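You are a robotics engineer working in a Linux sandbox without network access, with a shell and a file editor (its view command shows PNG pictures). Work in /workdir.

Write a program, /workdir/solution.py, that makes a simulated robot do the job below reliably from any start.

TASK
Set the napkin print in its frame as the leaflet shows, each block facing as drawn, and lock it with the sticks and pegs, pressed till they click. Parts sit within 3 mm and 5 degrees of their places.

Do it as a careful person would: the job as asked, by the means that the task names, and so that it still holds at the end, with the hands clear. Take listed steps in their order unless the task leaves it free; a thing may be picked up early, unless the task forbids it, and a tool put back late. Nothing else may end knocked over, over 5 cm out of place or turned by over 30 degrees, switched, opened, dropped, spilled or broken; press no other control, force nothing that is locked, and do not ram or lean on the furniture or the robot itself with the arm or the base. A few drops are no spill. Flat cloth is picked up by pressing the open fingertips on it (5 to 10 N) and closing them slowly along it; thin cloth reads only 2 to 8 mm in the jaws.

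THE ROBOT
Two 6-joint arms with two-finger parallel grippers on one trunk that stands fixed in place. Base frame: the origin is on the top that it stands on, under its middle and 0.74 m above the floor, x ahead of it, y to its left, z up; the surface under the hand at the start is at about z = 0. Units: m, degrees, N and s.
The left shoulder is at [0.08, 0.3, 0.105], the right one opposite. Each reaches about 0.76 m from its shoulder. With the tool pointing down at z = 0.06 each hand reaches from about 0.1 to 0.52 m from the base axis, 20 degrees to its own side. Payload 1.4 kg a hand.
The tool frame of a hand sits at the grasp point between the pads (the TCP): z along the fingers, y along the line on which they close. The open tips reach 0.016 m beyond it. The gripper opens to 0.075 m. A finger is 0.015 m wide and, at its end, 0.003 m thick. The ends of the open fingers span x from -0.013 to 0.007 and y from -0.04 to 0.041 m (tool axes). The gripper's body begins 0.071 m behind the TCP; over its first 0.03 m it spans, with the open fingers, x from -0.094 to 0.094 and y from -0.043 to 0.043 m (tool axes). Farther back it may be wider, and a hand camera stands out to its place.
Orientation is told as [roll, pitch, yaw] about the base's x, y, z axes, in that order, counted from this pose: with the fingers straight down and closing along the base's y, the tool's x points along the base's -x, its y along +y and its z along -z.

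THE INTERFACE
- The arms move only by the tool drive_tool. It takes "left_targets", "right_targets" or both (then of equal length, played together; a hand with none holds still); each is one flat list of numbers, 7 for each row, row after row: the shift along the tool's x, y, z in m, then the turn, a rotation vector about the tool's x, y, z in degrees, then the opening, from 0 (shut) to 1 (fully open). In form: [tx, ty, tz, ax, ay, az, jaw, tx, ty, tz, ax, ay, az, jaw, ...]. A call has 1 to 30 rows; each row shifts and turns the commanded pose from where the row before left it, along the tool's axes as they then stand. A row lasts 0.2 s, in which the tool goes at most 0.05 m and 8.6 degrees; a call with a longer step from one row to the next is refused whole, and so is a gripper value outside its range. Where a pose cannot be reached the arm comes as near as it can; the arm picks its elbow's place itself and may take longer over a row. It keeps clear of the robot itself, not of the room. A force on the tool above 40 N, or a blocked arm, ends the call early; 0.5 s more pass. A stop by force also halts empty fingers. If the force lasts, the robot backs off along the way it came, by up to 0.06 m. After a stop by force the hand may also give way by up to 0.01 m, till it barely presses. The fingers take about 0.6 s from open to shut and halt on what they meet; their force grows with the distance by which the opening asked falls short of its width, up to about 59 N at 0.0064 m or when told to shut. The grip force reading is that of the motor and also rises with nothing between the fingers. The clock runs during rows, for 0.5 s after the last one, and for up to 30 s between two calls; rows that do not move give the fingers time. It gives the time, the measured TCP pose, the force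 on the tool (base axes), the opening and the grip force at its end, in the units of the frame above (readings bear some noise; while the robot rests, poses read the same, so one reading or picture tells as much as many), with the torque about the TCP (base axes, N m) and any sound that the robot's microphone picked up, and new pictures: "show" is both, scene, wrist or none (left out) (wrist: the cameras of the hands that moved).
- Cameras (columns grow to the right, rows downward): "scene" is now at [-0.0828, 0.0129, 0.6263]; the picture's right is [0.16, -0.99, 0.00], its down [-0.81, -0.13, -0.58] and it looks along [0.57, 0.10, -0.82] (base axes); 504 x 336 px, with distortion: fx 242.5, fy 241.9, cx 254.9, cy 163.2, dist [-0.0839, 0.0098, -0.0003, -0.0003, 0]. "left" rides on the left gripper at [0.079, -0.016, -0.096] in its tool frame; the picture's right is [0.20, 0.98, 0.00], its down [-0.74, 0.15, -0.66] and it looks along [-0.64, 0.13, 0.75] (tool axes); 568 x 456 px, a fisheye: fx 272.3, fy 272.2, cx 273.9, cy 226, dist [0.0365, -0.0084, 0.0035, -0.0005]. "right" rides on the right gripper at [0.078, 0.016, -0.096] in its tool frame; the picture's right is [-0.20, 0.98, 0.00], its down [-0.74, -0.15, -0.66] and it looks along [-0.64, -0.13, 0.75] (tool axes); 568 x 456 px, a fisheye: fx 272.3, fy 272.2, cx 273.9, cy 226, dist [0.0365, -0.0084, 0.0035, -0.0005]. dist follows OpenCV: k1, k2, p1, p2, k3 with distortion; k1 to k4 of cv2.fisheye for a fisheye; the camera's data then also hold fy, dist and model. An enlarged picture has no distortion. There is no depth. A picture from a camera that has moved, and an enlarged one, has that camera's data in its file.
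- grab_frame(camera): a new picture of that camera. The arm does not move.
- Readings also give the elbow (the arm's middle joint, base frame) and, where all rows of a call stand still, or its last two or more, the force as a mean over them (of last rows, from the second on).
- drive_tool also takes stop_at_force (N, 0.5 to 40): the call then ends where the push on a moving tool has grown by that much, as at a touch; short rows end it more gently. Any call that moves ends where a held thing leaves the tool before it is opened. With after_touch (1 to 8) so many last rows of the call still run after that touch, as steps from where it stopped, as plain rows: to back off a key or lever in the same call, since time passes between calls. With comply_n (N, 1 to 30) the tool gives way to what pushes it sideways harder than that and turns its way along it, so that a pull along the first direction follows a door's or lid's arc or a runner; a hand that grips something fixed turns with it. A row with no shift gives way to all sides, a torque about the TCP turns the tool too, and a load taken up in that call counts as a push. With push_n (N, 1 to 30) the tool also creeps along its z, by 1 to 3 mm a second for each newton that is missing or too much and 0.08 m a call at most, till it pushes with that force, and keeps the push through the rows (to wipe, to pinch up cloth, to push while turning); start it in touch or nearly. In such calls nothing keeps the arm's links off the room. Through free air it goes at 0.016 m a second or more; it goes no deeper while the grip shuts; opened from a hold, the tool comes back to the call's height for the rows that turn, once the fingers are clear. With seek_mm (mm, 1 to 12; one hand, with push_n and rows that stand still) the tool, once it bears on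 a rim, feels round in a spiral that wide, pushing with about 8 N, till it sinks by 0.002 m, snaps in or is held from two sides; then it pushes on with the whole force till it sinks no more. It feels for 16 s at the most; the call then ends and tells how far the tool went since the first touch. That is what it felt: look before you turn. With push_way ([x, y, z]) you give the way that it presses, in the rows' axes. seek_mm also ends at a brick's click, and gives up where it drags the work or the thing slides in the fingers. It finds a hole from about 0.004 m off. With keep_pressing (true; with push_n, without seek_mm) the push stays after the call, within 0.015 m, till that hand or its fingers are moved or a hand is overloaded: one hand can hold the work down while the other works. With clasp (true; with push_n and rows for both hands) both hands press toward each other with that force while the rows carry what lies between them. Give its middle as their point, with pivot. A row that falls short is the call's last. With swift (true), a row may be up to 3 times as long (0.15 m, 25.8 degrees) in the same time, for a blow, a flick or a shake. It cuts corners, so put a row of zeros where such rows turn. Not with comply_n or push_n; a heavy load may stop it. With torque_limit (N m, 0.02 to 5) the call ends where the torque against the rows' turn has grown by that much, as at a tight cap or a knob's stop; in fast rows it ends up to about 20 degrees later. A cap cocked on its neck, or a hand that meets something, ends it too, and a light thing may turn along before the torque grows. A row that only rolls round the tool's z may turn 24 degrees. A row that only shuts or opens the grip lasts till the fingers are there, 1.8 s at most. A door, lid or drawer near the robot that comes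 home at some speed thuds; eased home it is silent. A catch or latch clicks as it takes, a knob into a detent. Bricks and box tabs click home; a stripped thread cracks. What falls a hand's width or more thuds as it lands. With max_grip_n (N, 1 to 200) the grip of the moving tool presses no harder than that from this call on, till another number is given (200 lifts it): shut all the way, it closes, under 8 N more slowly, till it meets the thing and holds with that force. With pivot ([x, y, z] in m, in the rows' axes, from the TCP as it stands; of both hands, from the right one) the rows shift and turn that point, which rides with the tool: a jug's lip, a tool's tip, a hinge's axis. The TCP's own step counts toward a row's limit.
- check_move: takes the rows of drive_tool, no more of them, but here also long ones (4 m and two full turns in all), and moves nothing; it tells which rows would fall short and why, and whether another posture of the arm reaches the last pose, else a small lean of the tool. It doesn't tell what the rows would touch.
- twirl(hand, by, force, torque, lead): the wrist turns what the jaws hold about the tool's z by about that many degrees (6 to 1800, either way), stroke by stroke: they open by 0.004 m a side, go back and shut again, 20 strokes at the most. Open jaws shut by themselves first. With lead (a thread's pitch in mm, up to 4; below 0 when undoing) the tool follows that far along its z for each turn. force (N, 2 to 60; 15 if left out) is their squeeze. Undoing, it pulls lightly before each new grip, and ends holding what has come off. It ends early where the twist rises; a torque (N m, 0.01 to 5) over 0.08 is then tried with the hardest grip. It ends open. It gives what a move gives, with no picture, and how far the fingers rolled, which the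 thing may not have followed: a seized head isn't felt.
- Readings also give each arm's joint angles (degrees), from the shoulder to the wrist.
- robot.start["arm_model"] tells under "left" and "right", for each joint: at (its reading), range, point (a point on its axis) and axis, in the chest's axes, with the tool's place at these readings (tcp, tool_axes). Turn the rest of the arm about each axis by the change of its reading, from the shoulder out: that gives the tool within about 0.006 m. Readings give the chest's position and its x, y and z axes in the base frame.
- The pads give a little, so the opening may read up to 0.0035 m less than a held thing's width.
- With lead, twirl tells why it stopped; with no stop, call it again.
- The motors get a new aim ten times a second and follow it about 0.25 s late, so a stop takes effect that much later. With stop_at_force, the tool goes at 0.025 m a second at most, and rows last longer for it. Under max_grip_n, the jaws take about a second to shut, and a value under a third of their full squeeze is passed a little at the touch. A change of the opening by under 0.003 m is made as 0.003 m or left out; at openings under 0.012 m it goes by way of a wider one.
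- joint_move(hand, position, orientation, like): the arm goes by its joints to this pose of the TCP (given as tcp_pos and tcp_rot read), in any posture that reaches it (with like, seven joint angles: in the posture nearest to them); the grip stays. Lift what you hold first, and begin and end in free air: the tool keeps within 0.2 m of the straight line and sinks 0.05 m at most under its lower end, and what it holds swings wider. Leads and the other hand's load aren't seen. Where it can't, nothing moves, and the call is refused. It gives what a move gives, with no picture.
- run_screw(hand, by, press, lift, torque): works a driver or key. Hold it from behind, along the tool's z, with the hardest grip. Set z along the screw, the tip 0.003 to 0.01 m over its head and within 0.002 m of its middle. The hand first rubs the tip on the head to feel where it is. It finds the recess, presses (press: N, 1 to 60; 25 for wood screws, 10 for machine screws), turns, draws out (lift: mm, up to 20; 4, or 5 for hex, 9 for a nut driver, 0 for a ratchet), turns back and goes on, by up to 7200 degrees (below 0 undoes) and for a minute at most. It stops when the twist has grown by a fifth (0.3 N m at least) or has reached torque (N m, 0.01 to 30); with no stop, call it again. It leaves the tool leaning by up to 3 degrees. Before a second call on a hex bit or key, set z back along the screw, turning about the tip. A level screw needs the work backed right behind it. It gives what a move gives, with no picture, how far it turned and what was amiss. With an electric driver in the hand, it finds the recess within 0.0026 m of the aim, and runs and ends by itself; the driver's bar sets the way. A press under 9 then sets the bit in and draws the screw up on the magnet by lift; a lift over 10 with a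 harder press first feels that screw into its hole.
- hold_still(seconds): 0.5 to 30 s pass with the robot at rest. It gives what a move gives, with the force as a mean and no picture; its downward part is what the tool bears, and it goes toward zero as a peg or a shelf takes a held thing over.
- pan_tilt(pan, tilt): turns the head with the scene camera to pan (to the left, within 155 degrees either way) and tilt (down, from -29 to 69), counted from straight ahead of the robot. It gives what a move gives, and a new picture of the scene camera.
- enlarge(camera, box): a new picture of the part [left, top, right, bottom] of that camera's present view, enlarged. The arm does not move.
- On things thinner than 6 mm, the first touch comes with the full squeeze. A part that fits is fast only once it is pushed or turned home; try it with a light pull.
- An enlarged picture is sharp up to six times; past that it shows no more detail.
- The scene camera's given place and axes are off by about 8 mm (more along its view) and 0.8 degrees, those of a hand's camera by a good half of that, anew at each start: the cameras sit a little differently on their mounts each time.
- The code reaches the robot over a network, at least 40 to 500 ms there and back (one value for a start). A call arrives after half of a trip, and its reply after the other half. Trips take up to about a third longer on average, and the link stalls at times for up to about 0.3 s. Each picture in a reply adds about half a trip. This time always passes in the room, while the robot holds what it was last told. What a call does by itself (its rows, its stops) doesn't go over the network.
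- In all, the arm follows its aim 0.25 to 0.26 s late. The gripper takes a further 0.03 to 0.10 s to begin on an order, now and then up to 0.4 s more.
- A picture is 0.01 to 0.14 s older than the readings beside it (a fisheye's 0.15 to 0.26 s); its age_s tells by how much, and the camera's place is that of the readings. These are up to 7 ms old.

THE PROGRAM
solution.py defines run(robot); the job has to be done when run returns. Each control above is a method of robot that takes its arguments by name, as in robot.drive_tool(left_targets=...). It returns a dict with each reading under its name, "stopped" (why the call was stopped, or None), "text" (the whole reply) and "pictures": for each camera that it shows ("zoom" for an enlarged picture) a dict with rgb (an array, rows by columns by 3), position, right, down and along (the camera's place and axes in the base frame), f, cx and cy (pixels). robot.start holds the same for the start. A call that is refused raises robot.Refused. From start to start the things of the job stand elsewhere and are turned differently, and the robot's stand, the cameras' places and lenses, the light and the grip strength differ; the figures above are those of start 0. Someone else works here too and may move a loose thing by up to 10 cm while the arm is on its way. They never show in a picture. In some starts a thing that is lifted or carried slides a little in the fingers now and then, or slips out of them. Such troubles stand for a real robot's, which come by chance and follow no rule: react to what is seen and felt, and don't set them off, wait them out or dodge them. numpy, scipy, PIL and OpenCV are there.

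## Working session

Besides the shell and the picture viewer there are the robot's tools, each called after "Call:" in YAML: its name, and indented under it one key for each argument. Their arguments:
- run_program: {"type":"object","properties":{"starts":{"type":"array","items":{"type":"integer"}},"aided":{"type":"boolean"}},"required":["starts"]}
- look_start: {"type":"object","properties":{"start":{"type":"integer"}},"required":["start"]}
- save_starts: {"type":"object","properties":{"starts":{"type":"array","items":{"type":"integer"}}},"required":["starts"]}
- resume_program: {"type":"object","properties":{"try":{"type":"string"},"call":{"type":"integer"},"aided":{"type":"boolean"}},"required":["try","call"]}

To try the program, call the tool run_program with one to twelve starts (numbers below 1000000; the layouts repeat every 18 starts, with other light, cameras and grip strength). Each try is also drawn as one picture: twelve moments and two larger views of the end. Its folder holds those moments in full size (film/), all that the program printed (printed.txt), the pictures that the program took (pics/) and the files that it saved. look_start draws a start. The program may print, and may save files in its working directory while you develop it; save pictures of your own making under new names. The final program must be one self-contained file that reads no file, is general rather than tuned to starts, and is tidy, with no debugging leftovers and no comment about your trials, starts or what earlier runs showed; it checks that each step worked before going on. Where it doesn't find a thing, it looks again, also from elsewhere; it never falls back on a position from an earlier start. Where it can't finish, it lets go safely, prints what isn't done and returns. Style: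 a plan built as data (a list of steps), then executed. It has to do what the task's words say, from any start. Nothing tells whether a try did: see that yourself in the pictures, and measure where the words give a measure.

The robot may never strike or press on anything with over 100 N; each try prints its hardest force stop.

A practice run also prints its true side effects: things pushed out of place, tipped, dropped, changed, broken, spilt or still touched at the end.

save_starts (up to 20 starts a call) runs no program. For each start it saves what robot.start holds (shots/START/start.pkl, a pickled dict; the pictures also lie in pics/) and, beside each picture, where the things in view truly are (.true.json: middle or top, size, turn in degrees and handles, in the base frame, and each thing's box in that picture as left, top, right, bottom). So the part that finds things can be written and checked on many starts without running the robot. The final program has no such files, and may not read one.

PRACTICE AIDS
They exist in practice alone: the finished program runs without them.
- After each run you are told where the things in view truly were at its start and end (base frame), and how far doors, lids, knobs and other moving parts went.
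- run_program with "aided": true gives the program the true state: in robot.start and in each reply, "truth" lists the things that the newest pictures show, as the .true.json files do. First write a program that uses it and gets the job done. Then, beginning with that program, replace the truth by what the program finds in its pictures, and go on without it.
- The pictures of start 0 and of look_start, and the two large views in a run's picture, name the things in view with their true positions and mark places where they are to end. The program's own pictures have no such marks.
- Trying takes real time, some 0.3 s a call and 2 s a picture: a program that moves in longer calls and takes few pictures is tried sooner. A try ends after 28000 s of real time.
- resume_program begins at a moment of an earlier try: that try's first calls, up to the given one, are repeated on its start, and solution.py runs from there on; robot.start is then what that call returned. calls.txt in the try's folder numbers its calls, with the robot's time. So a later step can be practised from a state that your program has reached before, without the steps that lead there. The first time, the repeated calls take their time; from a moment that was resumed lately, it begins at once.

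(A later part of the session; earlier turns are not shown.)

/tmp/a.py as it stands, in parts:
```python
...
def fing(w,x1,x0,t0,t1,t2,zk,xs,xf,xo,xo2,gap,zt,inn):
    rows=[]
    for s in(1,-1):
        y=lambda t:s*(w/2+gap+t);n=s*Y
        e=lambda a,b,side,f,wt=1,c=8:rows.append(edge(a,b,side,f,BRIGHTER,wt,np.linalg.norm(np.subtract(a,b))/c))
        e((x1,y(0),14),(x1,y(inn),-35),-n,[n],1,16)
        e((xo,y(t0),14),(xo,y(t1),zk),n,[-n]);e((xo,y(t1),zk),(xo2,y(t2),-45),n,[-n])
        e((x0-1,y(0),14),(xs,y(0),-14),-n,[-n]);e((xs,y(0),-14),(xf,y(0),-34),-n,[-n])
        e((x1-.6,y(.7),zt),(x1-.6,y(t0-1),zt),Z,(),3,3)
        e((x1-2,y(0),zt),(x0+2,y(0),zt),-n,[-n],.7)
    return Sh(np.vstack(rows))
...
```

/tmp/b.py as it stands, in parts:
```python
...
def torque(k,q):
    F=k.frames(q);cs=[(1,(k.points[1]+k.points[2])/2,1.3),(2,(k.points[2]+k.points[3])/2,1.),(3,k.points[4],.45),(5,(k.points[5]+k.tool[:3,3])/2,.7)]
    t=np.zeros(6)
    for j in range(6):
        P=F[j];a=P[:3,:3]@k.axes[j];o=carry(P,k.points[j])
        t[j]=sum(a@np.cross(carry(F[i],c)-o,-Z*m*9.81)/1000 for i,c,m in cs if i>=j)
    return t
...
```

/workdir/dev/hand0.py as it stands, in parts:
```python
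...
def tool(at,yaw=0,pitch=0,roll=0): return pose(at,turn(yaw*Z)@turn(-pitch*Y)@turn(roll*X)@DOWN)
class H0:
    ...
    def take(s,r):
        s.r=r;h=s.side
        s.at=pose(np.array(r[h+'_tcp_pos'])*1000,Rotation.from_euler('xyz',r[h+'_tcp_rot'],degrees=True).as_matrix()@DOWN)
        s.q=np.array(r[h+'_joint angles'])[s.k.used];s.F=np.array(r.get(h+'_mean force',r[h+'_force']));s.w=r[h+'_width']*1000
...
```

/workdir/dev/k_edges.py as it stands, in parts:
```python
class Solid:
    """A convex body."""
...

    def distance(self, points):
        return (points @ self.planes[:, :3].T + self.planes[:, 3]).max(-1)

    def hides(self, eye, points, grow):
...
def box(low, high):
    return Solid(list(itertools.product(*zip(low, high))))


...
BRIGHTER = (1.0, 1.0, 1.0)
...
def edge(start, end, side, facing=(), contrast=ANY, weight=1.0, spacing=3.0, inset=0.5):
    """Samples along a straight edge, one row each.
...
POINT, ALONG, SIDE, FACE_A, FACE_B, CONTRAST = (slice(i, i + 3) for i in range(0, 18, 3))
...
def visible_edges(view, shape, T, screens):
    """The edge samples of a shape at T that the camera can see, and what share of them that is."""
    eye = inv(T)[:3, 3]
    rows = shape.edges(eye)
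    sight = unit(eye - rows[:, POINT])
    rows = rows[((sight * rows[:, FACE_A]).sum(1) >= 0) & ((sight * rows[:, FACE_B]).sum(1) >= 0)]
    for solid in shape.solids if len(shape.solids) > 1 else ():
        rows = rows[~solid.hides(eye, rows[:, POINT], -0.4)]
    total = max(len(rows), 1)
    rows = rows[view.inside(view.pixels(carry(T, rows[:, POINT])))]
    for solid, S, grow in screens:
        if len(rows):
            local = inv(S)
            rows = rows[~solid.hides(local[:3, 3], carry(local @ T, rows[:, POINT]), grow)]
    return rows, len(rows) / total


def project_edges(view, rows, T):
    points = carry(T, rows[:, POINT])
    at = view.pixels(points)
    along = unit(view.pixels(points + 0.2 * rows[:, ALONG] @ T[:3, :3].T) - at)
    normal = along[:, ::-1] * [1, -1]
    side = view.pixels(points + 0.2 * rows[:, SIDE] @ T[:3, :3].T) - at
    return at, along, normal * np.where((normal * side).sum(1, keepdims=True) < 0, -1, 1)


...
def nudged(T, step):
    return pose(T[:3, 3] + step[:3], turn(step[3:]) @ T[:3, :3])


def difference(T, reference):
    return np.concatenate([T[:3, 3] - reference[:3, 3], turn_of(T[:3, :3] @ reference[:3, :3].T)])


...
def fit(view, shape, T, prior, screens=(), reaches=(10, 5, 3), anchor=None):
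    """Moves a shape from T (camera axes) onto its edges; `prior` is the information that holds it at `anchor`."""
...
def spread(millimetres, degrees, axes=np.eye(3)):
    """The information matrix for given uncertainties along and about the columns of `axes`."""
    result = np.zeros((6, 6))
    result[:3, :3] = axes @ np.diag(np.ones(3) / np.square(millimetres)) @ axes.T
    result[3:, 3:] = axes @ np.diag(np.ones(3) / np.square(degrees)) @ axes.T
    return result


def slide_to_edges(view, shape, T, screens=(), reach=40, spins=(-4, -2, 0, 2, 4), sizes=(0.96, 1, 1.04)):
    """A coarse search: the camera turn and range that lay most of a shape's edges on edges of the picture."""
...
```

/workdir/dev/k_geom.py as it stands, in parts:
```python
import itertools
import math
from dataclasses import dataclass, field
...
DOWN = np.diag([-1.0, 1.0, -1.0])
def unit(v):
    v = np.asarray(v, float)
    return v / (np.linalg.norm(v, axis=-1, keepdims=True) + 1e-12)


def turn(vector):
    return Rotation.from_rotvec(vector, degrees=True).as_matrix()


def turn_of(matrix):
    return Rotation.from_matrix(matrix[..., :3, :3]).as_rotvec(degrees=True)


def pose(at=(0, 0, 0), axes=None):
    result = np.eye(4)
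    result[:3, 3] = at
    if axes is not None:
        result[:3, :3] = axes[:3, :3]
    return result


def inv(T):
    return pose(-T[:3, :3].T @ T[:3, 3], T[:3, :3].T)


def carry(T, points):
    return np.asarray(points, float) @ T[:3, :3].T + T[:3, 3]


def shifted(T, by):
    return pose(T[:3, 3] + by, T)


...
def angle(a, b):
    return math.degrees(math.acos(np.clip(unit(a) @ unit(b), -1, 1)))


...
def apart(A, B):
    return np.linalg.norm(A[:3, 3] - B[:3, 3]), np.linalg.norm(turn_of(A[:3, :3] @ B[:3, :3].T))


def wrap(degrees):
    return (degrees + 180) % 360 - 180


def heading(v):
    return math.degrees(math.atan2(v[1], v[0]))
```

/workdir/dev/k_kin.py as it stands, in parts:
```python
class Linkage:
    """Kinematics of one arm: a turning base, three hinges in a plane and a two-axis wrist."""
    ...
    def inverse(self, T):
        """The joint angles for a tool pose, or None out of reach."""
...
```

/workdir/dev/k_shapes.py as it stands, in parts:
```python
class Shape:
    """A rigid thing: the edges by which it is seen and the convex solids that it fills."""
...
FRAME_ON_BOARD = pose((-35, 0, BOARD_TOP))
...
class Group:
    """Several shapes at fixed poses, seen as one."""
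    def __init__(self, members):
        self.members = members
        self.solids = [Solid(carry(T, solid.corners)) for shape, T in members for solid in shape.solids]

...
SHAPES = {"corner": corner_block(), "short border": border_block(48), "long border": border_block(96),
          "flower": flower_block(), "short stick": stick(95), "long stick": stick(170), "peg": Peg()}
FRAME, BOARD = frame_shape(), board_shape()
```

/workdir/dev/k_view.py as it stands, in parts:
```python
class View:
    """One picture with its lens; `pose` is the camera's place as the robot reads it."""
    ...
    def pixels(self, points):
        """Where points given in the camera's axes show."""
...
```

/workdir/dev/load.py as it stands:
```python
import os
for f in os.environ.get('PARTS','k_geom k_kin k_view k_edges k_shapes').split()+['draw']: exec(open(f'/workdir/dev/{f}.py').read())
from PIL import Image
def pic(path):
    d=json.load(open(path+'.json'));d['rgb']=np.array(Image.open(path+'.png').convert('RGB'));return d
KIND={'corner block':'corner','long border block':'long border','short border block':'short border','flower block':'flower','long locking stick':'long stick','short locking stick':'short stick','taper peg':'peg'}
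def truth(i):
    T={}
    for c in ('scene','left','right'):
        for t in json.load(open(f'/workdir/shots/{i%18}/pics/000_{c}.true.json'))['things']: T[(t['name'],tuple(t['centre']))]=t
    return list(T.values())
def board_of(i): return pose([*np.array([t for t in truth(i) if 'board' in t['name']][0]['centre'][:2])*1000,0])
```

View /workdir/pics/m2.png

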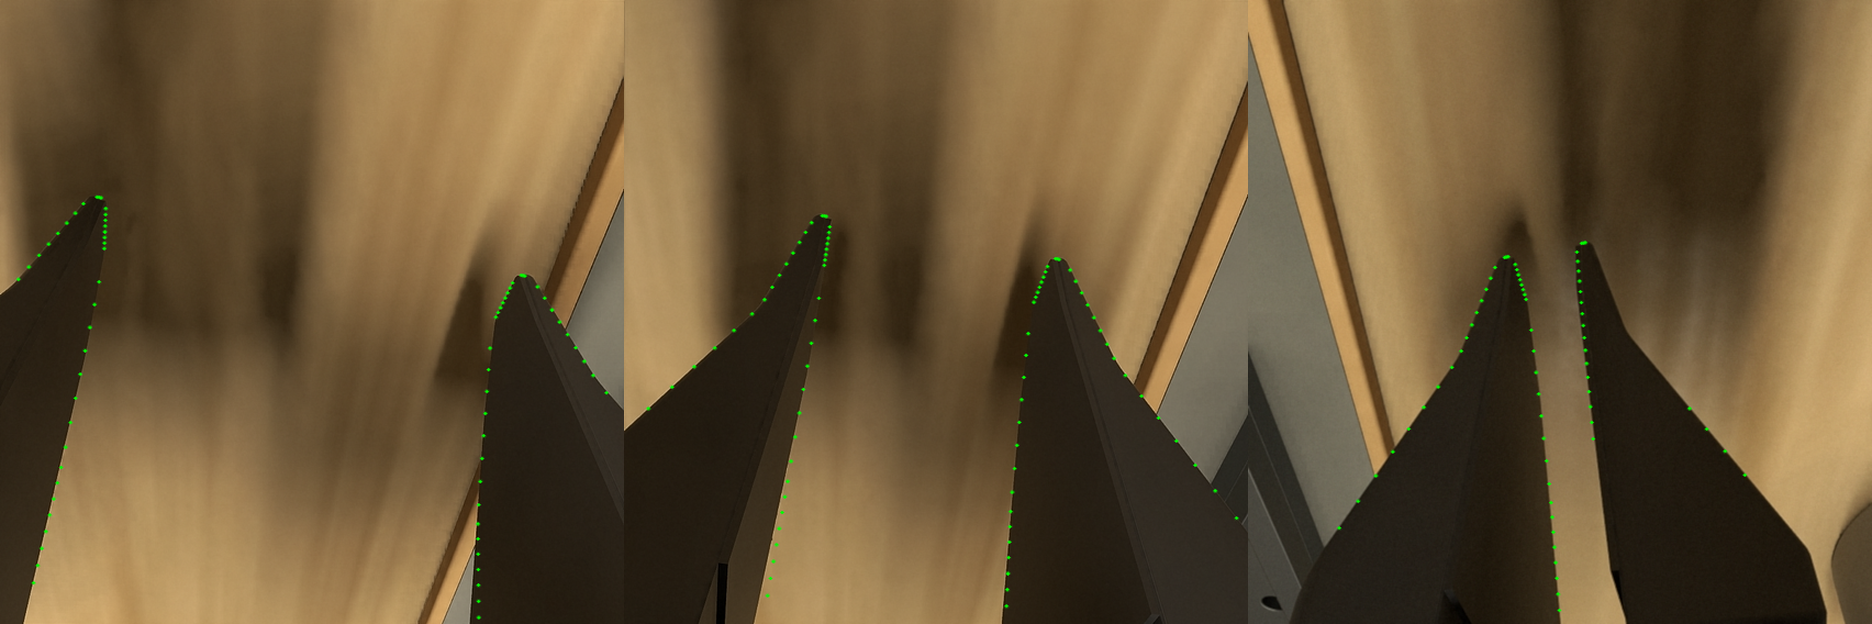

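```bash
cd /workdir; sed -i 's/e((x0-1,y(0),14),(xs,y(0),-14),-n,\[-n\]);e((xs,y(0),-14),(xf,y(0),-34),-n,\[-n\])/e((x0-1,y(0),14),(xs,y(inn*.57),-14),-n,[-n])/; s/not in(.x1.,.zt.)/not in("x1","zt","xf")/' /tmp/a.py; python /tmp/a.py; python - <<'E'
import pickle,numpy as np
np.set_printoptions(suppress=True,precision=4,linewidth=150)
s=pickle.load(open('/workdir/shots/0/start.pkl','rb'))
print(s.keys()); print({k:(v if k!='rgb' else v.shape) for k,v in s['pictures']['left'].items()})
print(s['arm_model']['left'])
L=pickle.load(open('/workdir/runs/007_start13/log.pkl','rb'))
print(L[1]['r'])
E
cat /workdir/shots/0/pics/000_scene.true.json | head -50; ls /workdir/runs/007_start13; head -c 1500 /workdir/runs/007_start13/calls.txt
```

```text
{'x0': (-7.31, 0.2), 't0': (3.28, 0.07), 't1': (7.69, 0.07), 't2': (21.85, 0.17), 'zk': (-10.77, 0.23), 'xs': (-33.95, 0.31), 'xo': (5.62, 0.1), 'xo2': (5.82, 0.26), 'gap': (-0.09, 0.03), 'inn': (2.19, 0.07)} [0.87 0.75 0.81 0.89 0.91 0.86 0.88 0.85 0.82 0.85 0.85 0.83 0.89 0.85 0.83 0.89 0.87 0.83]
[-1.23 -0.57  0.24  0.23 -0.32 -0.1 ]
[ 1.65  3.98 -4.28  0.55  0.55  0.7 ]
[-0.76  2.84  5.39 -0.15 -0.09  0.35]
[-2.31 -1.63  0.02 -0.55  0.14 -0.32]
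[-2.06 -2.55 -4.4   0.28  0.26  0.08]
[ 2.76  3.02 -3.36  0.63 -0.18 -0.39]
dict_keys(['stopped', 'text', 'time', 'left_tcp_pos', 'left_tcp_rot', 'left_force', 'left_ft_torque', 'left_width', 'left_gripper_force', 'left_joint angles', 'left_elbow', 'right_tcp_pos', 'right_tcp_rot', 'right_force', 'right_ft_torque', 'right_width', 'right_gripper_force', 'right_joint angles', 'right_elbow', 'chest position', 'chest axes', 'head pan, tilt', 'pictures', 'arm_model'])
{'position': array([0.3189, 0.2807, 0.2094]), 'right': array([-0.2036,  0.9791,  0.0043]), 'down': array([0.7652, 0.1563, 0.6245]), 'along': array([ 0.6107,  0.1304, -0.781 ]), 'f': 272.3, 'cx': 273.9, 'cy': 226.0, 'fy': 272.2, 'dist': array([ 0.0365, -0.0084,  0.0035, -0.0005]), 'model': 'fisheye', 'age_s': 0.211, 'rgb': (456, 568, 3)}
{'at': [0.38, 25.71, 0.0, 76.77, 79.84, 89.77, 0.42], 'range': [[-148.0, 173.0], [-88.0, 118.0], [0.0, 0.0], [2.0, 175.0], [-88.0, 88.0], [2.0, 178.0], [-118.0, 118.0]], 'point': [[0.06, 0.3, -0.0409], [0.08, 0.2998, 0.0], [0.08, 0.2998, 0.0], [0.1945, 0.2991, 0.2379], [0.4467, 0.2974, 0.2435], [0.4832, 0.2972, 0.168], [0.4423, 0.2973, 0.1343]], 'axis': [[0.0, 0.0, -1.0], [0.0066, 1.0, 0.0], [0.0, 0.0, 0.0], [0.0066, 1.0, 0.0], [0.0066, 1.0, 0.0], [0.9992, -0.0066, -0.0405], [0.0405, 0.0037, 0.9992]], 'slides': [False, False, False, False, False, False, False], 'tcp': [0.393, 0.2968, 0.0052], 'tool_axes': [[-0.9992, -0.0007, 0.0405], [-0.0008, 1.0, -0.0037], [-0.0405, -0.0037, -0.9992]]}
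{'stopped': None, 'time': 3.1, 'left_tcp_pos': [0.3302, 0.2997, 0.0898], 'left_tcp_rot': [-0.1, 0.3, -0.1], 'left_force': [1.6, 0.1, -0.3], 'left_mean force': [1.4, -0.46, 0.47], 'left_ft_torque': [0.0, 0.01, 0.06], 'left_width': 0.075, 'left_gripper_force': 0.0, 'left_joint angles': [0.0, 9.9, 0.0, 101.9, 68.5, 89.9, -0.1], 'left_elbow': [0.126, 0.3002, 0.3652], 'right_tcp_pos': [0.3975, -0.2965, 0.1179], 'right_tcp_rot': [0.3, 2.1, 0.0], 'right_force': [0.8, 0.6, 0.9], 'right_mean force': [0.08, 0.15, 0.23], 'right_ft_torque': [0.01, 0.01, 0.02], 'right_width': 0.075, 'right_gripper_force': 0.1, 'right_joint angles': [0.4, 26.7, 0.0, 73.5, 81.8, 89.7, 0.4], 'right_elbow': [0.199, -0.2993, 0.3412], "left joints allow a turn about the tool's z of": [120.0, -120.0], 'chest position': [0.0001, -0.0001, 0.1051], 'chest axes': [[1.0, 0.0, 0.0], [0.0, 1.0, 0.0], [0.0, 0.0, 1.0]], 'head pan, tilt': [-0.5, 58.3]}
{"time_s": 0.0, "things": [{"name": "corner block", "centre": [0.203, 0.23, 0.021], "size": [0.024, 0.024, 0.023], "yaw": -169.0, "tilt": 0, "foot_top_z": [0.009, 0.032], "box": [189, 187, 200, 199]}, {"name": "corner block", "centre": [0.235, 0.28, 0.021], "size": [0.024, 0.024, 0.023], "yaw": -90.0, "tilt": 0, "foot_top_z": [0.009, 0.032], "box": [176, 175, 187, 186]}, {"name": "corner block", "centre": [0.294, 0.399, 0.021], "size": [0.024, 0.024, 0.023], "yaw": -79.0, "tilt": 0, "foot_top_z": [0.009, 0.032], "box": [146, 154, 157, 164]}, {"name": "corner block", "centre": [0.267, -0.129, 0.021], "size": [0.024, 0.024, 0.023], "yaw": 76.0, "tilt": 0, "foot_top_z": [0.009, 0.032], "box": [319, 185, 330, 198]}, {"name": "long border block", "centre": [0.43, 0.232, 0.021], "size": [0.096, 0.024, 0.023], "yaw": 97.0, "tilt": 0, "foot_top_z": [0.009, 0.032], "box": [200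, 128, 230, 138]}, {"name": "long border block", "centre": [0.309, 0.296, 0.021], "size": [0.096, 0.024, 0.023], "yaw": 103.0, "tilt": 0, "foot_top_z": [0.009, 0.032], "box": [167, 154, 201, 165]}, {"name": "short border block", "centre": [0.244, -0.08, 0.021], "size": [0.048, 0.024, 0.023], "yaw": -157.0, "tilt": 0, "foot_top_z": [0.009, 0.032], "box": [299, 186, 314, 207]}, {"name": "short border block", "centre": [0.326, 0.215, 0.021], "size": [0.048, 0.024, 0.023], "yaw": 23.0, "tilt": 0, "foot_top_z": [0.009, 0.032], "box": [206, 150, 217, 167]}, {"name": "flower block", "centre": [0.309, -0.34, 0.021], "size": [0.096, 0.048, 0.023], "yaw": -45.0, "tilt": 0, "foot_top_z": [0.009, 0.032], "box": [378, 173, 414, 206]}, {"name": "long locking stick", "centre": [0.41, 0.05, 0.018], "size": [0.17, 0.01, 0.018], "yaw": -90.0, "tilt": 0, "foot_top_z": [0.009, 0.027], "box": [242, 139, 295, 152]}, {"name": "short locking stick", "centre": [0.437, -0.186, 0.018], "size": [0.095, 0.01, 0.018], "yaw": -150.0, "tilt": 0, "foot_top_z": [0.009, 0.027], "box": [332, 135, 352, 161]}, {"name": "taper peg", "centre": [0.42, -0.334, 0.017], "size": [0.021, 0.021, 0.047], "yaw": 149.0, "tilt": 80, "foot_top_z": [0.001, 0.033], "box": [381, 155, 397, 161]}, {"name": "taper peg", "centre": [0.445, -0.081, 0.017], "size": [0.021, 0.021, 0.047], "yaw": -103.0, "tilt": 80, "foot_top_z": [0.001, 0.033], "box": [303, 135, 313, 149]}, {"name": "printing parts board", "centre": [0.325, 0.05, 0.011], "size": [0.8, 0.27, 0.021], "yaw": -90.0, "tilt": 0, "foot_top_z": [0.0, 0.021], "box": [143, 122, 404, 231]}, {"name": "printing frame", "centre": [0.29, 0.05, 0.019], "size": [0.191, 0.143, 0.019], "yaw": -90.0, "tilt": 0, "foot_top_z": [0.009, 0.028], "box": [225, 152, 298, 204]}, {"name": "dress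 form", "centre": [0.61, 0.52, 0.03], "size": [0.38, 0.38, 1.54], "yaw": 80.0, "tilt": 0, "foot_top_z": [-0.74, 0.8], "box": [58, -27, 196, 123]}]}calls.txt
film
film.png
log.pkl
pics
printed.txt
solution.py
1 1.6 s drive_tool
2 3.1 s drive_tool
3 5.7 s drive_tool
4 7.2 s drive_tool
5 10.2 s drive_tool
6 11.8 s drive_tool
7 15.1 s drive_tool
8 16.6 s drive_tool
9 22.5 s drive_tool
10 24.1 s drive_tool
11 27.6 s drive_tool
12 29.2 s drive_tool
13 31.2 s drive_tool
14 32.9 s drive_tool
15 36.2 s drive_tool
16 37.7 s drive_tool
17 40.3 s drive_tool
18 41.8 s drive_tool
19 45.0 s drive_tool
20 46.5 s drive_tool
21 52.3 s drive_tool
22 53.8 s drive_tool
23 56.2 s drive_tool
24 57.8 s drive_tool
25 61.7 s drive_tool
26 63.3 s drive_tool
27 65.6 s drive_tool
28 67.1 s drive_tool
29 71.4 s drive_tool
30 72.5 s drive_tool
31 74.0 s drive_tool
32 74.7 s enlarge
33 76.2 s drive_tool
34 77.7 s drive_tool
35 78.4 s enlarge
36 79.9 s drive_tool
37 81.5 s drive_tool
38 82.2 s enlarge
39 86.7 s drive_tool
40 88.5 s drive_tool
41 90.1 s drive_tool
42 92.6 s drive_tool
43 94.2 s drive_tool
44 97.1 s drive_tool
45 98.7 s drive_tool
46 102.0 s drive_tool
47 103.5 s drive_tool
48 109.6 s drive_tool
49 111.1 s drive_tool
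50 114.6 s drive_tool
51 116.1 s drive_tool
52 118.3 s drive_tool
53 119.9 s drive_tool
54 123.0 s drive_tool
55 124.5 s drive_tool
56 127.1 s drive_tool
57 128.8 s drive_tool
58 131.9 s drive_tool
59 133.5 s drive_tool
60 139.3 s drive_tool
61 140.8 s drive_tool
62 143.2 s drive_tool
63 144.9 s drive_tool
64 148.9 s drive_tool
65 150.4 s drive_tool
66 152.9 s drive_tool
67 154.4 s drive_tool
68 158.5 s drive_tool
69 159.6 s drive_tool
70 161.1 s drive_tool
71 161.7 s enlarge
72 163.2
```

```bash
cd /workdir; cat > /tmp/c.py <<'E'
exec(open('/workdir/dev/load.py').read())
for st in (13,27,50):
    L=pickle.load(open(f'runs/007_start{st}/log.pkl','rb'))
    for h in('left','right'):
        k=Linkage(L[0]['start']['arm_model'][h],np.array(L[0]['start']['chest position']));last=k.at;D=[];S=[];Q=[]
        for e in L[1:]:
            if e['h']!=h or e['tag']!='cal': continue
            r=e['r'];at=pose(np.array(r[h+'_tcp_pos'])*1000,Rotation.from_euler('xyz',r[h+'_tcp_rot'],degrees=True).as_matrix()@DOWN)
            q=k.inverse(at);a=k.inverse(e['aim']);D.append(q-a);S.append(np.clip((a-last)/1,-1,1));last=a;Q.append(np.array(r[h+'_joint angles'])[k.used]-q)
            if st==13 and h=='left':print(D[-1],S[-1],at[:3,3]-e['aim'][:3,3])
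        D=np.array(D);S=np.array(S);o=[]
        for j in range(6):
            A=np.c_[np.ones(len(D)),S[:,j]];c=np.linalg.lstsq(A,D[:,j],rcond=None)[0];o.append([*c,(D[:,j]-A@c).std()])
        o=np.array(o);print(st,h,'bias',o[:,0],'dead',o[:,1],'res',o[:,2],'model',np.abs(Q).max(0))
E
python /tmp/c.py
```

```text
[ 0.02  0.33 -0.29  0.26 -0.1  -0.08] [-0.47 -1.    1.   -1.    0.31 -0.4 ] [ 0.2 -0.3 -0.2]
[-0.26 -0.37  0.29  0.07 -0.58 -0.56] [ 1.  1. -1. -1.  0.  1.] [-1.4  0.9  1. ]
[-0.12 -0.18  0.04  0.04 -0.02  0.38] [ 1.  1. -1.  1.  0. -1.] [0.  0.5 0.9]
[-0.19  0.6  -0.38  0.35  0.11  0.12] [ 1. -1.  1. -1.  0. -1.] [ 1.1  0.8 -1.5]
[ 0.06 -0.33  0.29 -0.18  0.03 -0.64] [-1.  1. -1.  1.  0.  1.] [-0.9  0.4  0.6]
[-0.27  0.44 -0.19  0.43 -0.2   0.19] [ 1. -1.  1. -1.  1. -1.] [ 0.1  1.6 -2.4]
[-0.28  0.29 -0.19  0.06 -0.34  0.11] [ 1. -1.  1. -1.  1. -1.] [ 1.1  0.1 -0.9]
[ 0.17 -0.47  0.28 -0.18  0.2  -0.49] [-1.  1. -1.  1. -1.  1.] [-0.3  0.3  1.2]
[ 0.11  0.23 -0.11  0.1   0.23  0.27] [-1. -1.  1. -1. -1. -1.] [-0.2 -0.1 -0.9]
[ 0.1   0.46 -0.38  0.06 -0.01  0.5 ] [ 1. -1.  1. -1.  1. -1.] [ 0.5 -1.3  0.1]
[ 0.41  0.1  -0.13 -0.24  0.07 -0.09] [-1.   -1.    1.    0.47  0.    1.  ] [ 1.6 -0.6  0.1]
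[-0.2  -0.06 -0.12  0.27 -0.3   0.11] [ 1.  1. -1. -1.  1. -1.] [-0.4  0.2  0.9]
[ 0.05 -0.05  0.1   0.07  0.38  0.24] [ 1.    1.   -1.   -0.71 -1.   -1.  ] [-0.6  0.8 -0.1]
[-0.16  0.64 -0.41 -0.25 -0.22 -0.46] [ 1. -1.  1.  1.  1.  1.] [ 2.5 -1.  -1.7]
13 left bias [ 0.01  0.07 -0.06  0.01 -0.02 -0.11] dead [-0.16 -0.31 -0.2  -0.18 -0.23 -0.34] res [0.13 0.17 0.13 0.13 0.18 0.15] model [0.06 0.14 0.18 0.14 0.08 0.11]
13 right bias [ 0.15  0.1  -0.02 -0.05  0.   -0.01] dead [-0.19 -0.33 -0.22 -0.25 -0.19 -0.21] res [0.14 0.15 0.14 0.13 0.12 0.14] model [0.07 0.1  0.15 0.12 0.06 0.07]
27 left bias [ 0.08  0.13 -0.12  0.02 -0.05 -0.01] dead [-0.18 -0.35 -0.29 -0.21 -0.25 -0.24] res [0.09 0.15 0.17 0.21 0.21 0.11] model [0.09 0.1  0.13 0.09 0.09 0.12]
27 right bias [ 0.07 -0.    0.09 -0.08 -0.09 -0.05] dead [-0.18 -0.43 -0.29 -0.21 -0.24 -0.3 ] res [0.17 0.18 0.19 0.16 0.2  0.14] model [0.09 0.1  0.13 0.13 0.09 0.07]
50 left bias [ 0.12  0.    0.06 -0.1  -0.02 -0.01] dead [-0.19 -0.25 -0.18 -0.17 -0.14 -0.21] res [0.1  0.14 0.11 0.13 0.16 0.13] model [0.08 0.11 0.11 0.13 0.08 0.13]
50 right bias [ 0.05  0.12 -0.11  0.05 -0.01  0.  ] dead [-0.14 -0.35 -0.23 -0.23 -0.17 -0.22] res [0.14 0.18 0.19 0.17 0.14 0.16] model [0.09 0.12 0.14 0.13 0.07 0.1 ]
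```

```bash
cd /workdir; cat > dev/k_kin.py <<'E'


class Linkage:
    """Kinematics of one arm: a turning base, three hinges in a plane and a two-axis wrist."""

    MASSES = np.array([0, 1.3, 1.0, 0.45, 0, 0.7])

    def __init__(self, model, chest):
        self.used = used = [i for i, (low, high) in enumerate(model["range"]) if high > low]
        self.at = np.array(model["at"])[used]
        self.low, self.high = np.array(model["range"], float)[used].T
        self.points = (np.array(model["point"])[used] + chest) * 1000
        self.axes = unit(np.array(model["axis"])[used])
        axes = Rotation.from_matrix(np.array(model["tool_axes"]).T).as_matrix()
        self.tool = pose((np.array(model["tcp"]) + chest) * 1000, axes)
        self.base = self.points[0] * [1, 1, 0]
        lines = np.column_stack([self.axes[4], -self.axes[5]])
        along = np.linalg.lstsq(lines, self.points[5] - self.points[4], rcond=None)[0]
        wrist = self.points[4] + along[0] * self.axes[4]
        self.wrist = carry(inv(self.tool), wrist)
        self.plane = heading(np.cross(self.axes[1], Z))
        flat = turn(-self.plane * Z)
        joints = (np.vstack([self.points[1:4], wrist]) - self.base) @ flat.T
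        joints = joints[:, 0] + 1j * joints[:, 2]
        self.shoulder, self.links = joints[0], np.diff(joints)
        self.wrist_at = self._wrist_angles(flat @ axes)
        self.signs = np.sign([self.axes[0] @ Z, self.axes[4] @ X, self.axes[5] @ Z])
        self.middles = (self.points + np.vstack([self.points[1:], self.tool[:3, 3]])) / 2

    @staticmethod
    def _wrist_angles(R):
        R = R @ DOWN
        return np.degrees(np.stack([np.arctan2(R[..., 0, 2], R[..., 2, 2]), -np.arcsin(np.clip(R[..., 1, 2], -1, 1)),
                                    np.arctan2(R[..., 1, 0], R[..., 1, 1])], -1))

    def frames(self, joints):
        """How each link has moved from the model's posture."""
        result, T = [], np.eye(4)
        for point, R in zip(self.points, turn(self.axes * (joints - self.at)[:, None])):
            T = T @ pose(point - R @ point, R)
            result.append(T)
        return np.array(result)

    def forward(self, joints):
        return self.frames(joints)[-1] @ self.tool

    def hinges(self, joints):
        """A point on each joint's axis, and the axis."""
        frames = self.frames(joints)
        return carry(frames, self.points[:, None])[:, 0], (frames[:, :3, :3] @ self.axes[..., None])[..., 0]

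    def loads(self, joints):
        """The torque that the arm's weight puts on each joint, in N m."""
        points, axes = self.hinges(joints)
        middles = carry(self.frames(joints), self.middles[:, None])[:, 0]
        levers = np.einsum("jik,jk->ji", middles - points[:, None], np.cross(axes, Z))
        return np.triu(levers) @ self.MASSES / 100

    def inverse(self, T):
        """The joint angles for a tool pose or a stack of them; not a number out of reach."""
        wrist = T[..., :3, :3] @ self.wrist + T[..., :3, 3] - self.base
        plane = np.degrees(np.arctan2(wrist[..., 1], wrist[..., 0]))
        angles = self._wrist_angles(turn(-plane[..., None] * Z) @ T[..., :3, :3]) - self.wrist_at
        pitch, lean, roll = np.moveaxis(angles, -1, 0)
        end = np.hypot(wrist[..., 0], wrist[..., 1]) + 1j * wrist[..., 2] - self.links[2] * np.exp(-1j * np.radians(pitch))
        span = end - self.shoulder
        upper, fore = np.abs(self.links[:2])
        cosine = (abs(span) ** 2 + upper ** 2 - fore ** 2) / (2 * upper * abs(span))
        first = upper * np.exp(1j * (np.angle(span) + np.arccos(np.clip(cosine, -1, 1))))
        a, b = -np.degrees(np.angle([first / self.links[0], (span - first) / self.links[1]]))
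        change = [self.signs[0] * (plane - self.plane), a, b - a, pitch - b, self.signs[1] * lean, self.signs[2] * roll]
        return np.where(np.abs(cosine)[..., None] < 1, wrap(self.at + np.stack(change, -1)), np.nan)

    def margin(self, joints):
        """How far the nearest joint is from its limit."""
        return np.nan_to_num(np.minimum(joints - self.low, self.high - joints).min(-1), nan=-90.0)
E
python - <<'E'
import re
s=open('/workdir/dev/k_geom.py').read()
s=s.replace('''    return Rotation.from_rotvec(vector, degrees=True).as_matrix()
''','''    vector = np.asarray(vector, float)
    return Rotation.from_rotvec(vector.reshape(-1, 3), degrees=True).as_matrix().reshape(*vector.shape, 3)
''')
s=s.replace('''    return pose(-T[:3, :3].T @ T[:3, 3], T[:3, :3].T)
''','''    return np.linalg.inv(T)
''')
s=s.replace('''    return np.asarray(points, float) @ T[:3, :3].T + T[:3, 3]
''','''    """Points moved by a pose, or by each of a stack of poses."""
    shift = T[:3, 3] if T.ndim == 2 else T[..., None, :3, 3]
    return np.asarray(points, float) @ np.swapaxes(T[..., :3, :3], -1, -2) + shift
''')
open('/workdir/dev/k_geom.py','w').write(s)
E
cat > /tmp/c.py <<'E'
exec(open('/workdir/dev/load.py').read())
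exec(open('/tmp/b.py').read().split('for st')[0].split("res=pickle.load(open('/tmp/cal.pkl','rb'))")[1])
rng=np.random.default_rng(0)
for i in range(3):
    s=pickle.load(open(f'shots/{i}/start.pkl','rb'))
    for h in('left','right'):
        k=Linkage(s['arm_model'][h],np.array(s['chest position']))
        Q=k.at+rng.uniform(-40,40,(100,6))*[1,.6,.6,1,1,2];T=np.array([k.forward(q) for q in Q]);Q2=k.inverse(T)
        print(np.nanmax(np.abs(Q2-Q),0),np.max([apart(k.forward(q),t) for q,t in zip(Q2,T)],0),k.loads(Q[0]),torque(k,Q[0]),k.inverse(T[0]).shape)
t=time.time();k.inverse(np.tile(T,(600,1,1)));print(time.time()-t)
t=time.time();[k.inverse(x) for x in T];print((time.time()-t)/100)
t=time.time();[k.loads(x) for x in Q];print((time.time()-t)/100)
E
python /tmp/c.py
```

```text
[0.01 0.01 0.02 0.01 0.   0.01] [0.04 0.  ] [ 0.    6.61  4.74  1.31 -0.06 -0.12] [ 0.    6.67  4.84  1.46 -0.06 -0.12] (6,)
[0.01 0.02 0.05 0.02 0.   0.01] [0.1 0. ] [ 0.    7.67  3.19 -0.81 -0.12  0.05] [ 0.    7.51  3.12 -0.82 -0.12  0.05] (6,)
[0.01 0.02 0.03 0.01 0.01 0.01] [0.05 0.  ] [ 0.    6.86  4.35  0.19  0.04 -0.01] [ 0.    6.84  4.38  0.3   0.04 -0.01] (6,)
[0.01 0.03 0.05 0.03 0.01 0.01] [0.08 0.  ] [ 0.    8.03  4.4   0.59 -0.05  0.05] [ 0.    8.02  4.46  0.73 -0.05  0.05] (6,)
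[0.   0.01 0.02 0.01 0.   0.  ] [0.05 0.  ] [ 0.    4.71  3.59 -0.48  0.36  0.04] [ 0.    4.64  3.53 -0.45  0.35  0.04] (6,)
[0.   0.   0.   0.   0.   0.01] [0.01 0.  ] [ 0.    9.02  4.18  0.04  0.45 -0.06] [ 0.    8.94  4.2   0.13  0.44 -0.06] (6,)
0.051560163497924805
6.942272186279297e-05
0.00015739917755126952
```

```bash
cd /workdir; python - <<'E'
s=open('/workdir/dev/k_edges.py').read()
s=s.replace('''    def distance(self, points):
''','''    def moved(self, T):
        result = copy.copy(self)
        result.corners, result.middle, result.planes = carry(T, self.corners), carry(T, self.middle), self.planes @ inv(T)
        return result

    def distance(self, points):
''')
s=s.replace('''    for solid, S, grow in screens:
        if len(rows):
            local = inv(S)
            rows = rows[~solid.hides(local[:3, 3], carry(local @ T, rows[:, POINT]), grow)]
''','''    points = carry(T, rows[:, POINT])
    for solid, grow in screens:
        shown = ~solid.hides(np.zeros(3), points, grow)
        rows, points = rows[shown], points[shown]
''')
open('/workdir/dev/k_edges.py','w').write(s)
s=open('/workdir/dev/k_shapes.py').read()
s=s.replace("[Solid(carry(T, solid.corners)) for shape","[solid.moved(T) for shape")
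open('/workdir/dev/k_shapes.py','w').write(s)
s=open('/workdir/dev/k_geom.py').read()
s=s.replace("import itertools\n","import copy\nimport functools\nimport itertools\n")
s+='''

def between(A, B, millimetres, degrees):
    """Poses on the straight way from A to B, in steps no longer than given."""
    distance, rotation = apart(A, B)
    count = max(1, math.ceil(max(distance / millimetres, rotation / degrees)))
    shift, vector = B[:3, 3] - A[:3, 3], turn_of(B[:3, :3] @ A[:3, :3].T)
    return [pose(A[:3, 3] + shift * share, turn(vector * share) @ A[:3, :3]) for share in np.arange(1, count + 1) / count]
'''
open('/workdir/dev/k_geom.py','w').write(s)
E
cat > dev/k_hand.py <<'E'


# A finger's cross sections from its tip back: z, the x of its slanted edge, and its inner and outer y.
FINGER = ((16, -6, 0, 3), (-11, -31, 1, 7.7), (-45, -68, 2, 22), (-71, -94, 2, 8))
FINGER_FRONT, TIP, WIDE_OPEN = 6.5, 16.0, 75.0
HAND_BODY = [box((-94, -43, -160), (6, 43, -71)), box((-130, -35, -230), (-10, 35, -150)), box((6, -43, -130), (94, 43, -85))]


@functools.cache
def finger_solids(opening):
    return [Solid([(x, side * (opening / 2 + y), z) for z, back, *ys in pair for x in (back, FINGER_FRONT) for y in ys])
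            for side in (1, -1) for pair in zip(FINGER, FINGER[1:])]


@functools.cache
def gripper_points(opening):
    """Points all over the gripper, to test it for room."""
    points = []
    for z in (16, 12, 8, 3, -3, -11, -20, -32, -45, -58):
        back, *ys = (np.interp(-z, [-row[0] for row in FINGER], [row[i] for row in FINGER]) for i in (1, 2, 3))
        xs = np.linspace(back, FINGER_FRONT, min(6, math.ceil((FINGER_FRONT - back) / 6) + 1))
        points += [(x, side * (opening / 2 + y), z) for x in xs for y in ys for side in (1, -1)]
    for solid in HAND_BODY:
        grid = np.linspace(solid.corners.min(0), solid.corners.max(0), 4).T
        points += [p for p in itertools.product(*grid) if solid.distance(np.array(p)) > -1]
    return np.array(points)


def finger_outline(opening):
    rows = []
    for out in (Y, -Y):
        def line(start, end, side, facing, weight, count):
            a, b = (np.array([x, out[1] * (opening / 2 + y), z]) for x, y, z in (start, end))
            rows.append(edge(a, b, side, facing, BRIGHTER, weight, np.linalg.norm(b - a) / count))

        line((6.5, -0.1, 14), (6.5, 2.1, -35), -out, [out], 1, 16)
        line((5.6, 3.2, 14), (5.6, 7.6, -10.8), out, [-out], 1, 8)
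        line((5.6, 7.6, -10.8), (5.8, 21.8, -45), out, [-out], 1, 8)
        line((-8.3, -0.1, 14), (-34, 1.15, -14), -out, [-out], 1, 8)
        line((4.5, -0.1, TIP), (-5.3, -0.1, TIP), -out, [-out], 0.7, 8)
        line((5.9, 0.6, TIP), (5.9, 2.2, TIP), Z, (), 3, 3)
    return Shape(rows, finger_solids(opening)[:1])


class Calibration:
    """Where an arm's tool truly is for given joint readings, as a Kalman filter.

    The unknowns, six of each: the joints' offsets, their sag under load, their play, and the pose of the arm's base.
    """

    PLAY = np.array([0.25, 0.12, 0.12, 0.15, 0.2, 0.25])

    def __init__(self, linkage):
        self.linkage, self.state = linkage, np.zeros(24)
        self.cover = np.diag(np.concatenate([[3.0] * 6, [0.3] * 6, self.PLAY, [5.0] * 3, [1.0] * 3]) ** 2)

    def base(self):
        return nudged(pose(self.linkage.base), self.state[18:]) @ pose(-self.linkage.base)

    def true_joints(self, joints):
        offset, sag, play = self.state[:18].reshape(3, 6)
        return joints + offset + sag * self.linkage.loads(joints) + play

    def tool(self, joints):
        return self.base() @ self.linkage.forward(self.true_joints(joints))

    def joints_for(self, T, near):
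        """The readings that put the tool at T; they are exact for postures like `near`."""
        return self.linkage.inverse(inv(self.base()) @ T) - (self.true_joints(near) - near)

    def slopes(self, joints):
        points, axes = self.linkage.hinges(self.true_joints(joints))
        base, tip = self.base(), self.tool(joints)[:3, 3]
        points, axes = carry(base, np.vstack([points, [self.linkage.base] * 3])), np.vstack([axes @ base[:3, :3].T, X, Y, Z])
        turns = np.column_stack([np.radians(np.cross(axes, tip - points)), axes]).T
        own = turns[:, :6]
        return np.column_stack([own, own * self.linkage.loads(joints), own, np.eye(6)[:, :3], turns[:, 6:]])

    def moved(self, travel):
        kept = np.ones(24)
        kept[12:18] = np.exp(-np.abs(travel) / 3 - 0.05)
        self.state *= kept
        self.cover *= np.outer(kept, kept)
        self.cover[12:18, 12:18] += np.diag(self.PLAY ** 2 * (1 - kept[12:18] ** 2))

    def doubt(self, joints):
        """The covariance of the tool's pose as one picture would tell it."""
        slopes = self.slopes(joints)
        return slopes @ self.cover @ slopes.T + inv(spread(0.15, 0.08))

    def learn(self, joints, seen, information):
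        """Takes in the tool's pose as seen; `information` is what the picture added to `doubt`."""
        before, prior = self.state.copy(), inv(self.doubt(joints))
        for _ in range(3):
            slopes = self.slopes(joints)
            gain = self.cover @ slopes.T @ inv(self.doubt(joints))
            self.state = before + gain @ (difference(seen, self.tool(joints)) + slopes @ (self.state - before))
        self.cover -= gain @ (inv(prior) - inv(prior + information)) @ gain.T


class Hand:
    """One arm with its gripper and camera. It is told true poses, and corrects for its errors and its friction."""

    STICTION = np.array([0.17, 0.33, 0.23, 0.2, 0.2, 0.25])

    def __init__(self, robot, side):
        self.robot, self.side = robot, side
        self.linkage = Linkage(robot.start["arm_model"][side], np.array(robot.start["chest position"]))
        self.calibration = Calibration(self.linkage)
        self.joints = self.linkage.at
        self.note(robot.start)
        self.mount = inv(self.linkage.forward(self.joints)) @ View(robot.start["pictures"][side]).pose
        self.jaw, self.held, self.grip = WIDE_OPEN, None, None
        self.forget_aim()

    def note(self, reply):
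        axes = Rotation.from_euler("xyz", reply[f"{self.side}_tcp_rot"], degrees=True).as_matrix() @ DOWN
        joints = self.linkage.inverse(pose(np.array(reply[f"{self.side}_tcp_pos"]) * 1000, axes))
        if np.isnan(joints).any():
            joints = np.array(reply[f"{self.side}_joint angles"])[self.linkage.used]
        self.calibration.moved(joints - self.joints)
        self.joints, self.width = joints, reply[f"{self.side}_width"] * 1000
        self.force = np.array(reply.get(f"{self.side}_mean force", reply[f"{self.side}_force"]))
        self.reply = reply

    def forget_aim(self):
        self.wanted, self.lead, self.bias = self.joints, np.zeros(6), np.zeros(6)
        self.aim = self.linkage.forward(self.joints)

    @property
    def tool(self):
        return self.calibration.tool(self.joints)

    @property
    def goal(self):
        """Where the tool was last told to be."""
        return self.calibration.tool(self.wanted)

    def posture(self, T):
        """The joint readings for a pose, or for the nearest one that the arm can take."""
        inward = unit((self.linkage.base - T[:3, 3]) * [1, 1, 0])
        while np.isnan(joints := self.calibration.joints_for(T, self.joints)).any():
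            T = shifted(T, 3 * inward)
        joints = self.calibration.joints_for(T, joints)
        return np.clip(joints, self.linkage.low + 1.5, self.linkage.high - 1.5)

    def play(self, postures, **options):
        """Moves through postures, one a row, and tells whether the arm was stopped on the way."""
        for first in range(0, len(postures), 30):
            rows = []
            for joints in postures[first:first + 30]:
                self.lead = np.clip(self.lead + 4 * (joints - self.wanted), -self.STICTION, self.STICTION)
                aim = self.linkage.forward(joints + self.lead + self.bias)
                step = inv(self.aim) @ aim
                rows += [*step[:3, 3] / 1000, *turn_of(step), self.jaw / WIDE_OPEN]
                self.wanted, self.aim = joints, aim
            self.note(self.robot.drive_tool(**{f"{self.side}_targets": [float(v) for v in rows]}, **options))
            if self.reply["stopped"] or "push_n" in options:
                self.forget_aim()
                return bool(self.reply["stopped"])
        return False

    def swing_to(self, start, end, millimetres=30.0):
        """Postures on the way from one to another by the joints."""
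        poses = [self.linkage.forward(start + (end - start) * share) for share in np.linspace(0, 1, 9)]
        distance, rotation = np.max([apart(A, B) for A, B in zip(poses, poses[1:])], 0) * 8
        count = max(1, math.ceil(max(distance / millimetres, rotation / 6.5)))
        return list(np.linspace(start, end, count + 1)[1:])

    def way(self, poses, millimetres):
        """Postures on straight lines through poses."""
        postures, last = [self.wanted], self.goal
        for T in poses:
            for step in between(last, T, 0.95 * millimetres, 6):
                postures += self.swing_to(postures[-1], self.posture(step), millimetres)
            last = T
        return postures[1:]

    def move(self, *poses, step=12.0, **options):
        return self.play(self.way(poses, step), **options)

    def settle(self, T, within=0.6, tries=4):
        """Brings the tool to T in free air, by what the joints read."""
        self.move(T, step=5)
        for _ in range(tries):
            distance, rotation = apart(self.tool, T)
            if distance < within and rotation < within:
                return
            wanted, self.wanted = self.wanted, self.joints
            lead = np.clip(self.lead + 4 * (wanted - self.joints), -self.STICTION, self.STICTION)
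            self.bias = np.clip(self.bias + 0.8 * (wanted - self.joints), -1.5, 1.5)
            self.play([wanted])

    def open(self, millimetres, **options):
        self.jaw = float(np.clip(millimetres, 0, WIDE_OPEN))
        self.play([self.wanted], **options)

    def picture(self, box=None):
        if box is None:
            return View(self.robot.grab_frame(camera=self.side)["pictures"][self.side])
        return View(self.robot.enlarge(camera=self.side, box=[round(v) for v in box])["pictures"]["zoom"])

    def solids(self):
        return [solid.moved(self.tool) for solid in finger_solids(round(self.width)) + HAND_BODY]
E
sed -i '/lead = np.clip(self.lead + 4 \* (wanted - self.joints)/d' dev/k_hand.py
cat > dev/k_world.py <<'E'


@dataclass(eq=False)
class Part:
    kind: str
    pose: np.ndarray

    @property
    def shape(self):
        return SHAPES[self.kind]

    def solids(self):
        return [solid.moved(self.pose) for solid in self.shape.solids]


@dataclass
class Glance:
    """A picture with the true pose of its camera."""
    view: View
    camera: np.ndarray
    hand: Hand = None
    match: float = 0.0


class World:
    """What is known of the board and the things on it."""

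    def __init__(self, board):
        self.board, self.frame = board, board @ FRAME_ON_BOARD
        self.parts = []

    def landmarks(self):
        return [(BOARD, self.board), (FRAME, self.frame)]

    def screens(self, glance, but=(), landmarks=True):
        """The solids, in a camera's axes, that may hide something from it."""
        hand, back = glance.hand, inv(glance.camera)
        if hand and hand.held:
            hand.held.pose = glance.camera @ inv(hand.mount) @ hand.grip
        result = [(solid.moved(back), 0.5) for part in self.parts if part not in but for solid in part.solids()]
        if landmarks:
            result += [(solid.moved(back @ T), -0.5) for shape, T in self.landmarks() for solid in shape.solids]
        if hand:
            result += [(solid.moved(inv(hand.mount)), 0.8) for solid in finger_solids(round(hand.width))]
        return result

    def glance(self, hand):
        """Takes a picture with a hand's camera and corrects the arm by the board and the frame in it."""
        glance = Glance(hand.picture(), hand.tool @ hand.mount, hand)
        view, tool, screens = glance.view, hand.tool, self.screens(glance, landmarks=False)
        origin = pose(tool[:3, 3])
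        group = Group([(shape, inv(origin) @ T) for shape, T in self.landmarks()])
        expected = inv(glance.camera) @ origin
        axes = np.kron(np.eye(2), glance.camera[:3, :3])
        doubt = hand.calibration.doubt(hand.joints)
        prior = axes.T @ inv(doubt) @ axes
        found = fit(view, group, expected, prior, screens, (8, 4, 3))
        if found.match < 0.55 or np.trace(doubt[:3, :3]) > 25:
            start = slide_to_edges(view, group, expected, screens, 51)
            found = max(found, fit(view, group, start, prior, screens, (12, 8, 5, 3), expected), key=lambda s: s.match)
        if found.match > 0.45:
            seen = origin @ inv(found.pose) @ inv(hand.mount)
            hand.calibration.learn(hand.joints, seen, axes @ found.information @ axes.T)
            glance.camera, glance.match = hand.tool @ hand.mount, found.match
        return glance

    def locate(self, glance, part, millimetres=(3, 3, 1), degrees=(2, 2, 5), reaches=(10, 5, 3)):
        """Fits a part in a picture, starting from where it is thought to be; the pose found is in the world."""
        back = inv(glance.camera)
        screens = self.screens(glance, [part])
        found = fit(glance.view, part.shape, back @ part.pose, spread(millimetres, degrees, back[:3, :3]), screens, reaches)
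        found.pose = glance.camera @ found.pose
        return found


def find_fingers(hand):
    """Measures where a hand's camera sits, from its open fingers seen against the bare table."""
    nominal, outline = inv(hand.mount), finger_outline(round(hand.width))
    whole = hand.picture()
    start = pose(slide_to_edges(whole, outline, nominal, reach=18, spins=(0,))[:3, 3], nominal)
    middle = whole.pixels(carry(nominal, (0, 0, -4)))
    found = fit(hand.picture([*middle - 105, *middle + 105]), outline, start, spread(4, 0.4), (), (12, 8, 5, 3), nominal)
    if found.match > 0.55:
        hand.mount = inv(found.pose)
    return found.match
E
cat > dev/x0.py <<'E'


import pickle, time
np.set_printoptions(suppress=True,precision=2,linewidth=170)
KIND={'corner block':'corner','long border block':'long border','short border block':'short border','flower block':'flower','long locking stick':'long stick','short locking stick':'short stick','taper peg':'peg'}
def tool(at,yaw=0,pitch=0,roll=0): return pose(at,turn(yaw*Z)@turn(-pitch*Y)@turn(roll*X)@DOWN)
def go(h,T,**k): return h.play(h.swing_to(h.wanted,h.posture(T)),**k)
def world_of(things):
    b=[t for t in things if 'board' in t['name']][0]
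    W=World(pose([b['centre'][0]*1000,b['centre'][1]*1000,0]));seen=set()
    for t in things:
        if t['name'] in KIND and tuple(t['centre']) not in seen:
            seen.add(tuple(t['centre']));R=turn(t['yaw']*Z)
            if 'peg' in t['name']: R=R@turn(t['tilt']*Y)
            W.parts.append(Part(KIND[t['name']],pose(np.array(t['centre'])*1000,R)))
    return W
NP=[0]
def show(W,g,name=None,parts=None):
    im=cv2.resize(g.view.rgb,None,fx=2,fy=2,interpolation=cv2.INTER_CUBIC);back=inv(g.camera)
    items=[(s,T,(0,255,0),W.screens(g,landmarks=False)) for s,T in W.landmarks()]+[(p.shape,p.pose,(0,255,255),W.screens(g,[p])) for p in (W.parts if parts is None else parts)]
    for shape,T,col,sc in items:
        rows,_=visible_edges(g.view,shape,back@T,sc)
        for u in g.view.pixels(carry(back@T,rows[:,POINT])): cv2.circle(im,tuple(np.rint(((u+.5)*2-.5)*16).astype(int)),12,col,-1,cv2.LINE_AA,4)
    NP[0]+=1;cv2.imwrite(f'v{NP[0]:03d}_{name or ""}.jpg',im[...,::-1])
def calibrate(W,h,say=False):
    s=1 if h.side=='left' else -1;c=W.frame[:3,3]*[1,1,0]
    go(h,tool([150,s*200,110],-s*70));go(h,tool([120,s*140,50],-s*100));print('fingers',find_fingers(h))
    go(h,tool([150,s*200,110],-s*70))
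    b=h.linkage.base;u=unit(c-b);a=heading(u);d=min(np.linalg.norm(c-b),380)
    for r,side,z,yaw,pitch,roll in ((d-30,0,110,0,10,0),(d,0,80,80,0,0),(d,0,80,-80,0,0),(d-60,0,80,0,35,0),(d-20,50,80,0,0,30),(d-20,-50,80,20,0,-30)):
        go(h,tool(b+u*r+np.cross(Z,u)*side+z*Z,a+yaw,pitch,roll));t0=h.tool;g=W.glance(h)
        print('cal',round(g.match,2),difference(h.tool,t0),np.sqrt(np.diag(h.calibration.doubt(h.joints))))
        if say: show(W,g)
    print(h.calibration.state.reshape(4,6))
def park(h):
    s=1 if h.side=='left' else -1
    go(h,tool(h.linkage.base+turn(s*80*Z)@X*330+130*Z,s*80))
E
cat > dev/e5.py <<'E'
def run(robot):
    W=world_of(robot.start['truth']);L,R=Hand(robot,'left'),Hand(robot,'right')
    park(R);calibrate(W,L,True);h=L
    rng=np.random.default_rng(0)
    T0=tool(W.frame[:3,3]*[1,1,0]+[0,40,70],-40);go(h,T0);LOG=[]
    for k in range(24):
        T=shifted(T0,rng.normal(0,1,3)*[8,2,.7][k%3]);q0=h.joints;h.move(T,step=5);e1=h.tool[:3,3]-T[:3,3];dq=h.joints-h.wanted
        n=h.reply['time']
        if k>=12: h.settle(T,.4)
        e2=h.tool[:3,3]-T[:3,3];t0=h.tool;g=W.glance(h)
        print(k,'e1',e1,'dq',dq,'e2',e2,round(h.reply['time']-n,1),'vis',difference(h.tool,t0)[:3],'play',h.calibration.state[12:18],'lead',np.sign(h.lead))
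    print(robot.grab_frame(camera='left').keys())
E
cat > dev/mk.sh <<'E'
#!/bin/bash
cd /workdir/dev; cat $(for f in "$@"; do echo $f.py; done) > ../solution.py; python -m py_compile ../solution.py && rm -rf ../__pycache__
E
chmod +x dev/mk.sh; dev/mk.sh k_geom k_kin k_view k_edges k_shapes k_hand k_world x0 e5
```

```text
(no output)
```

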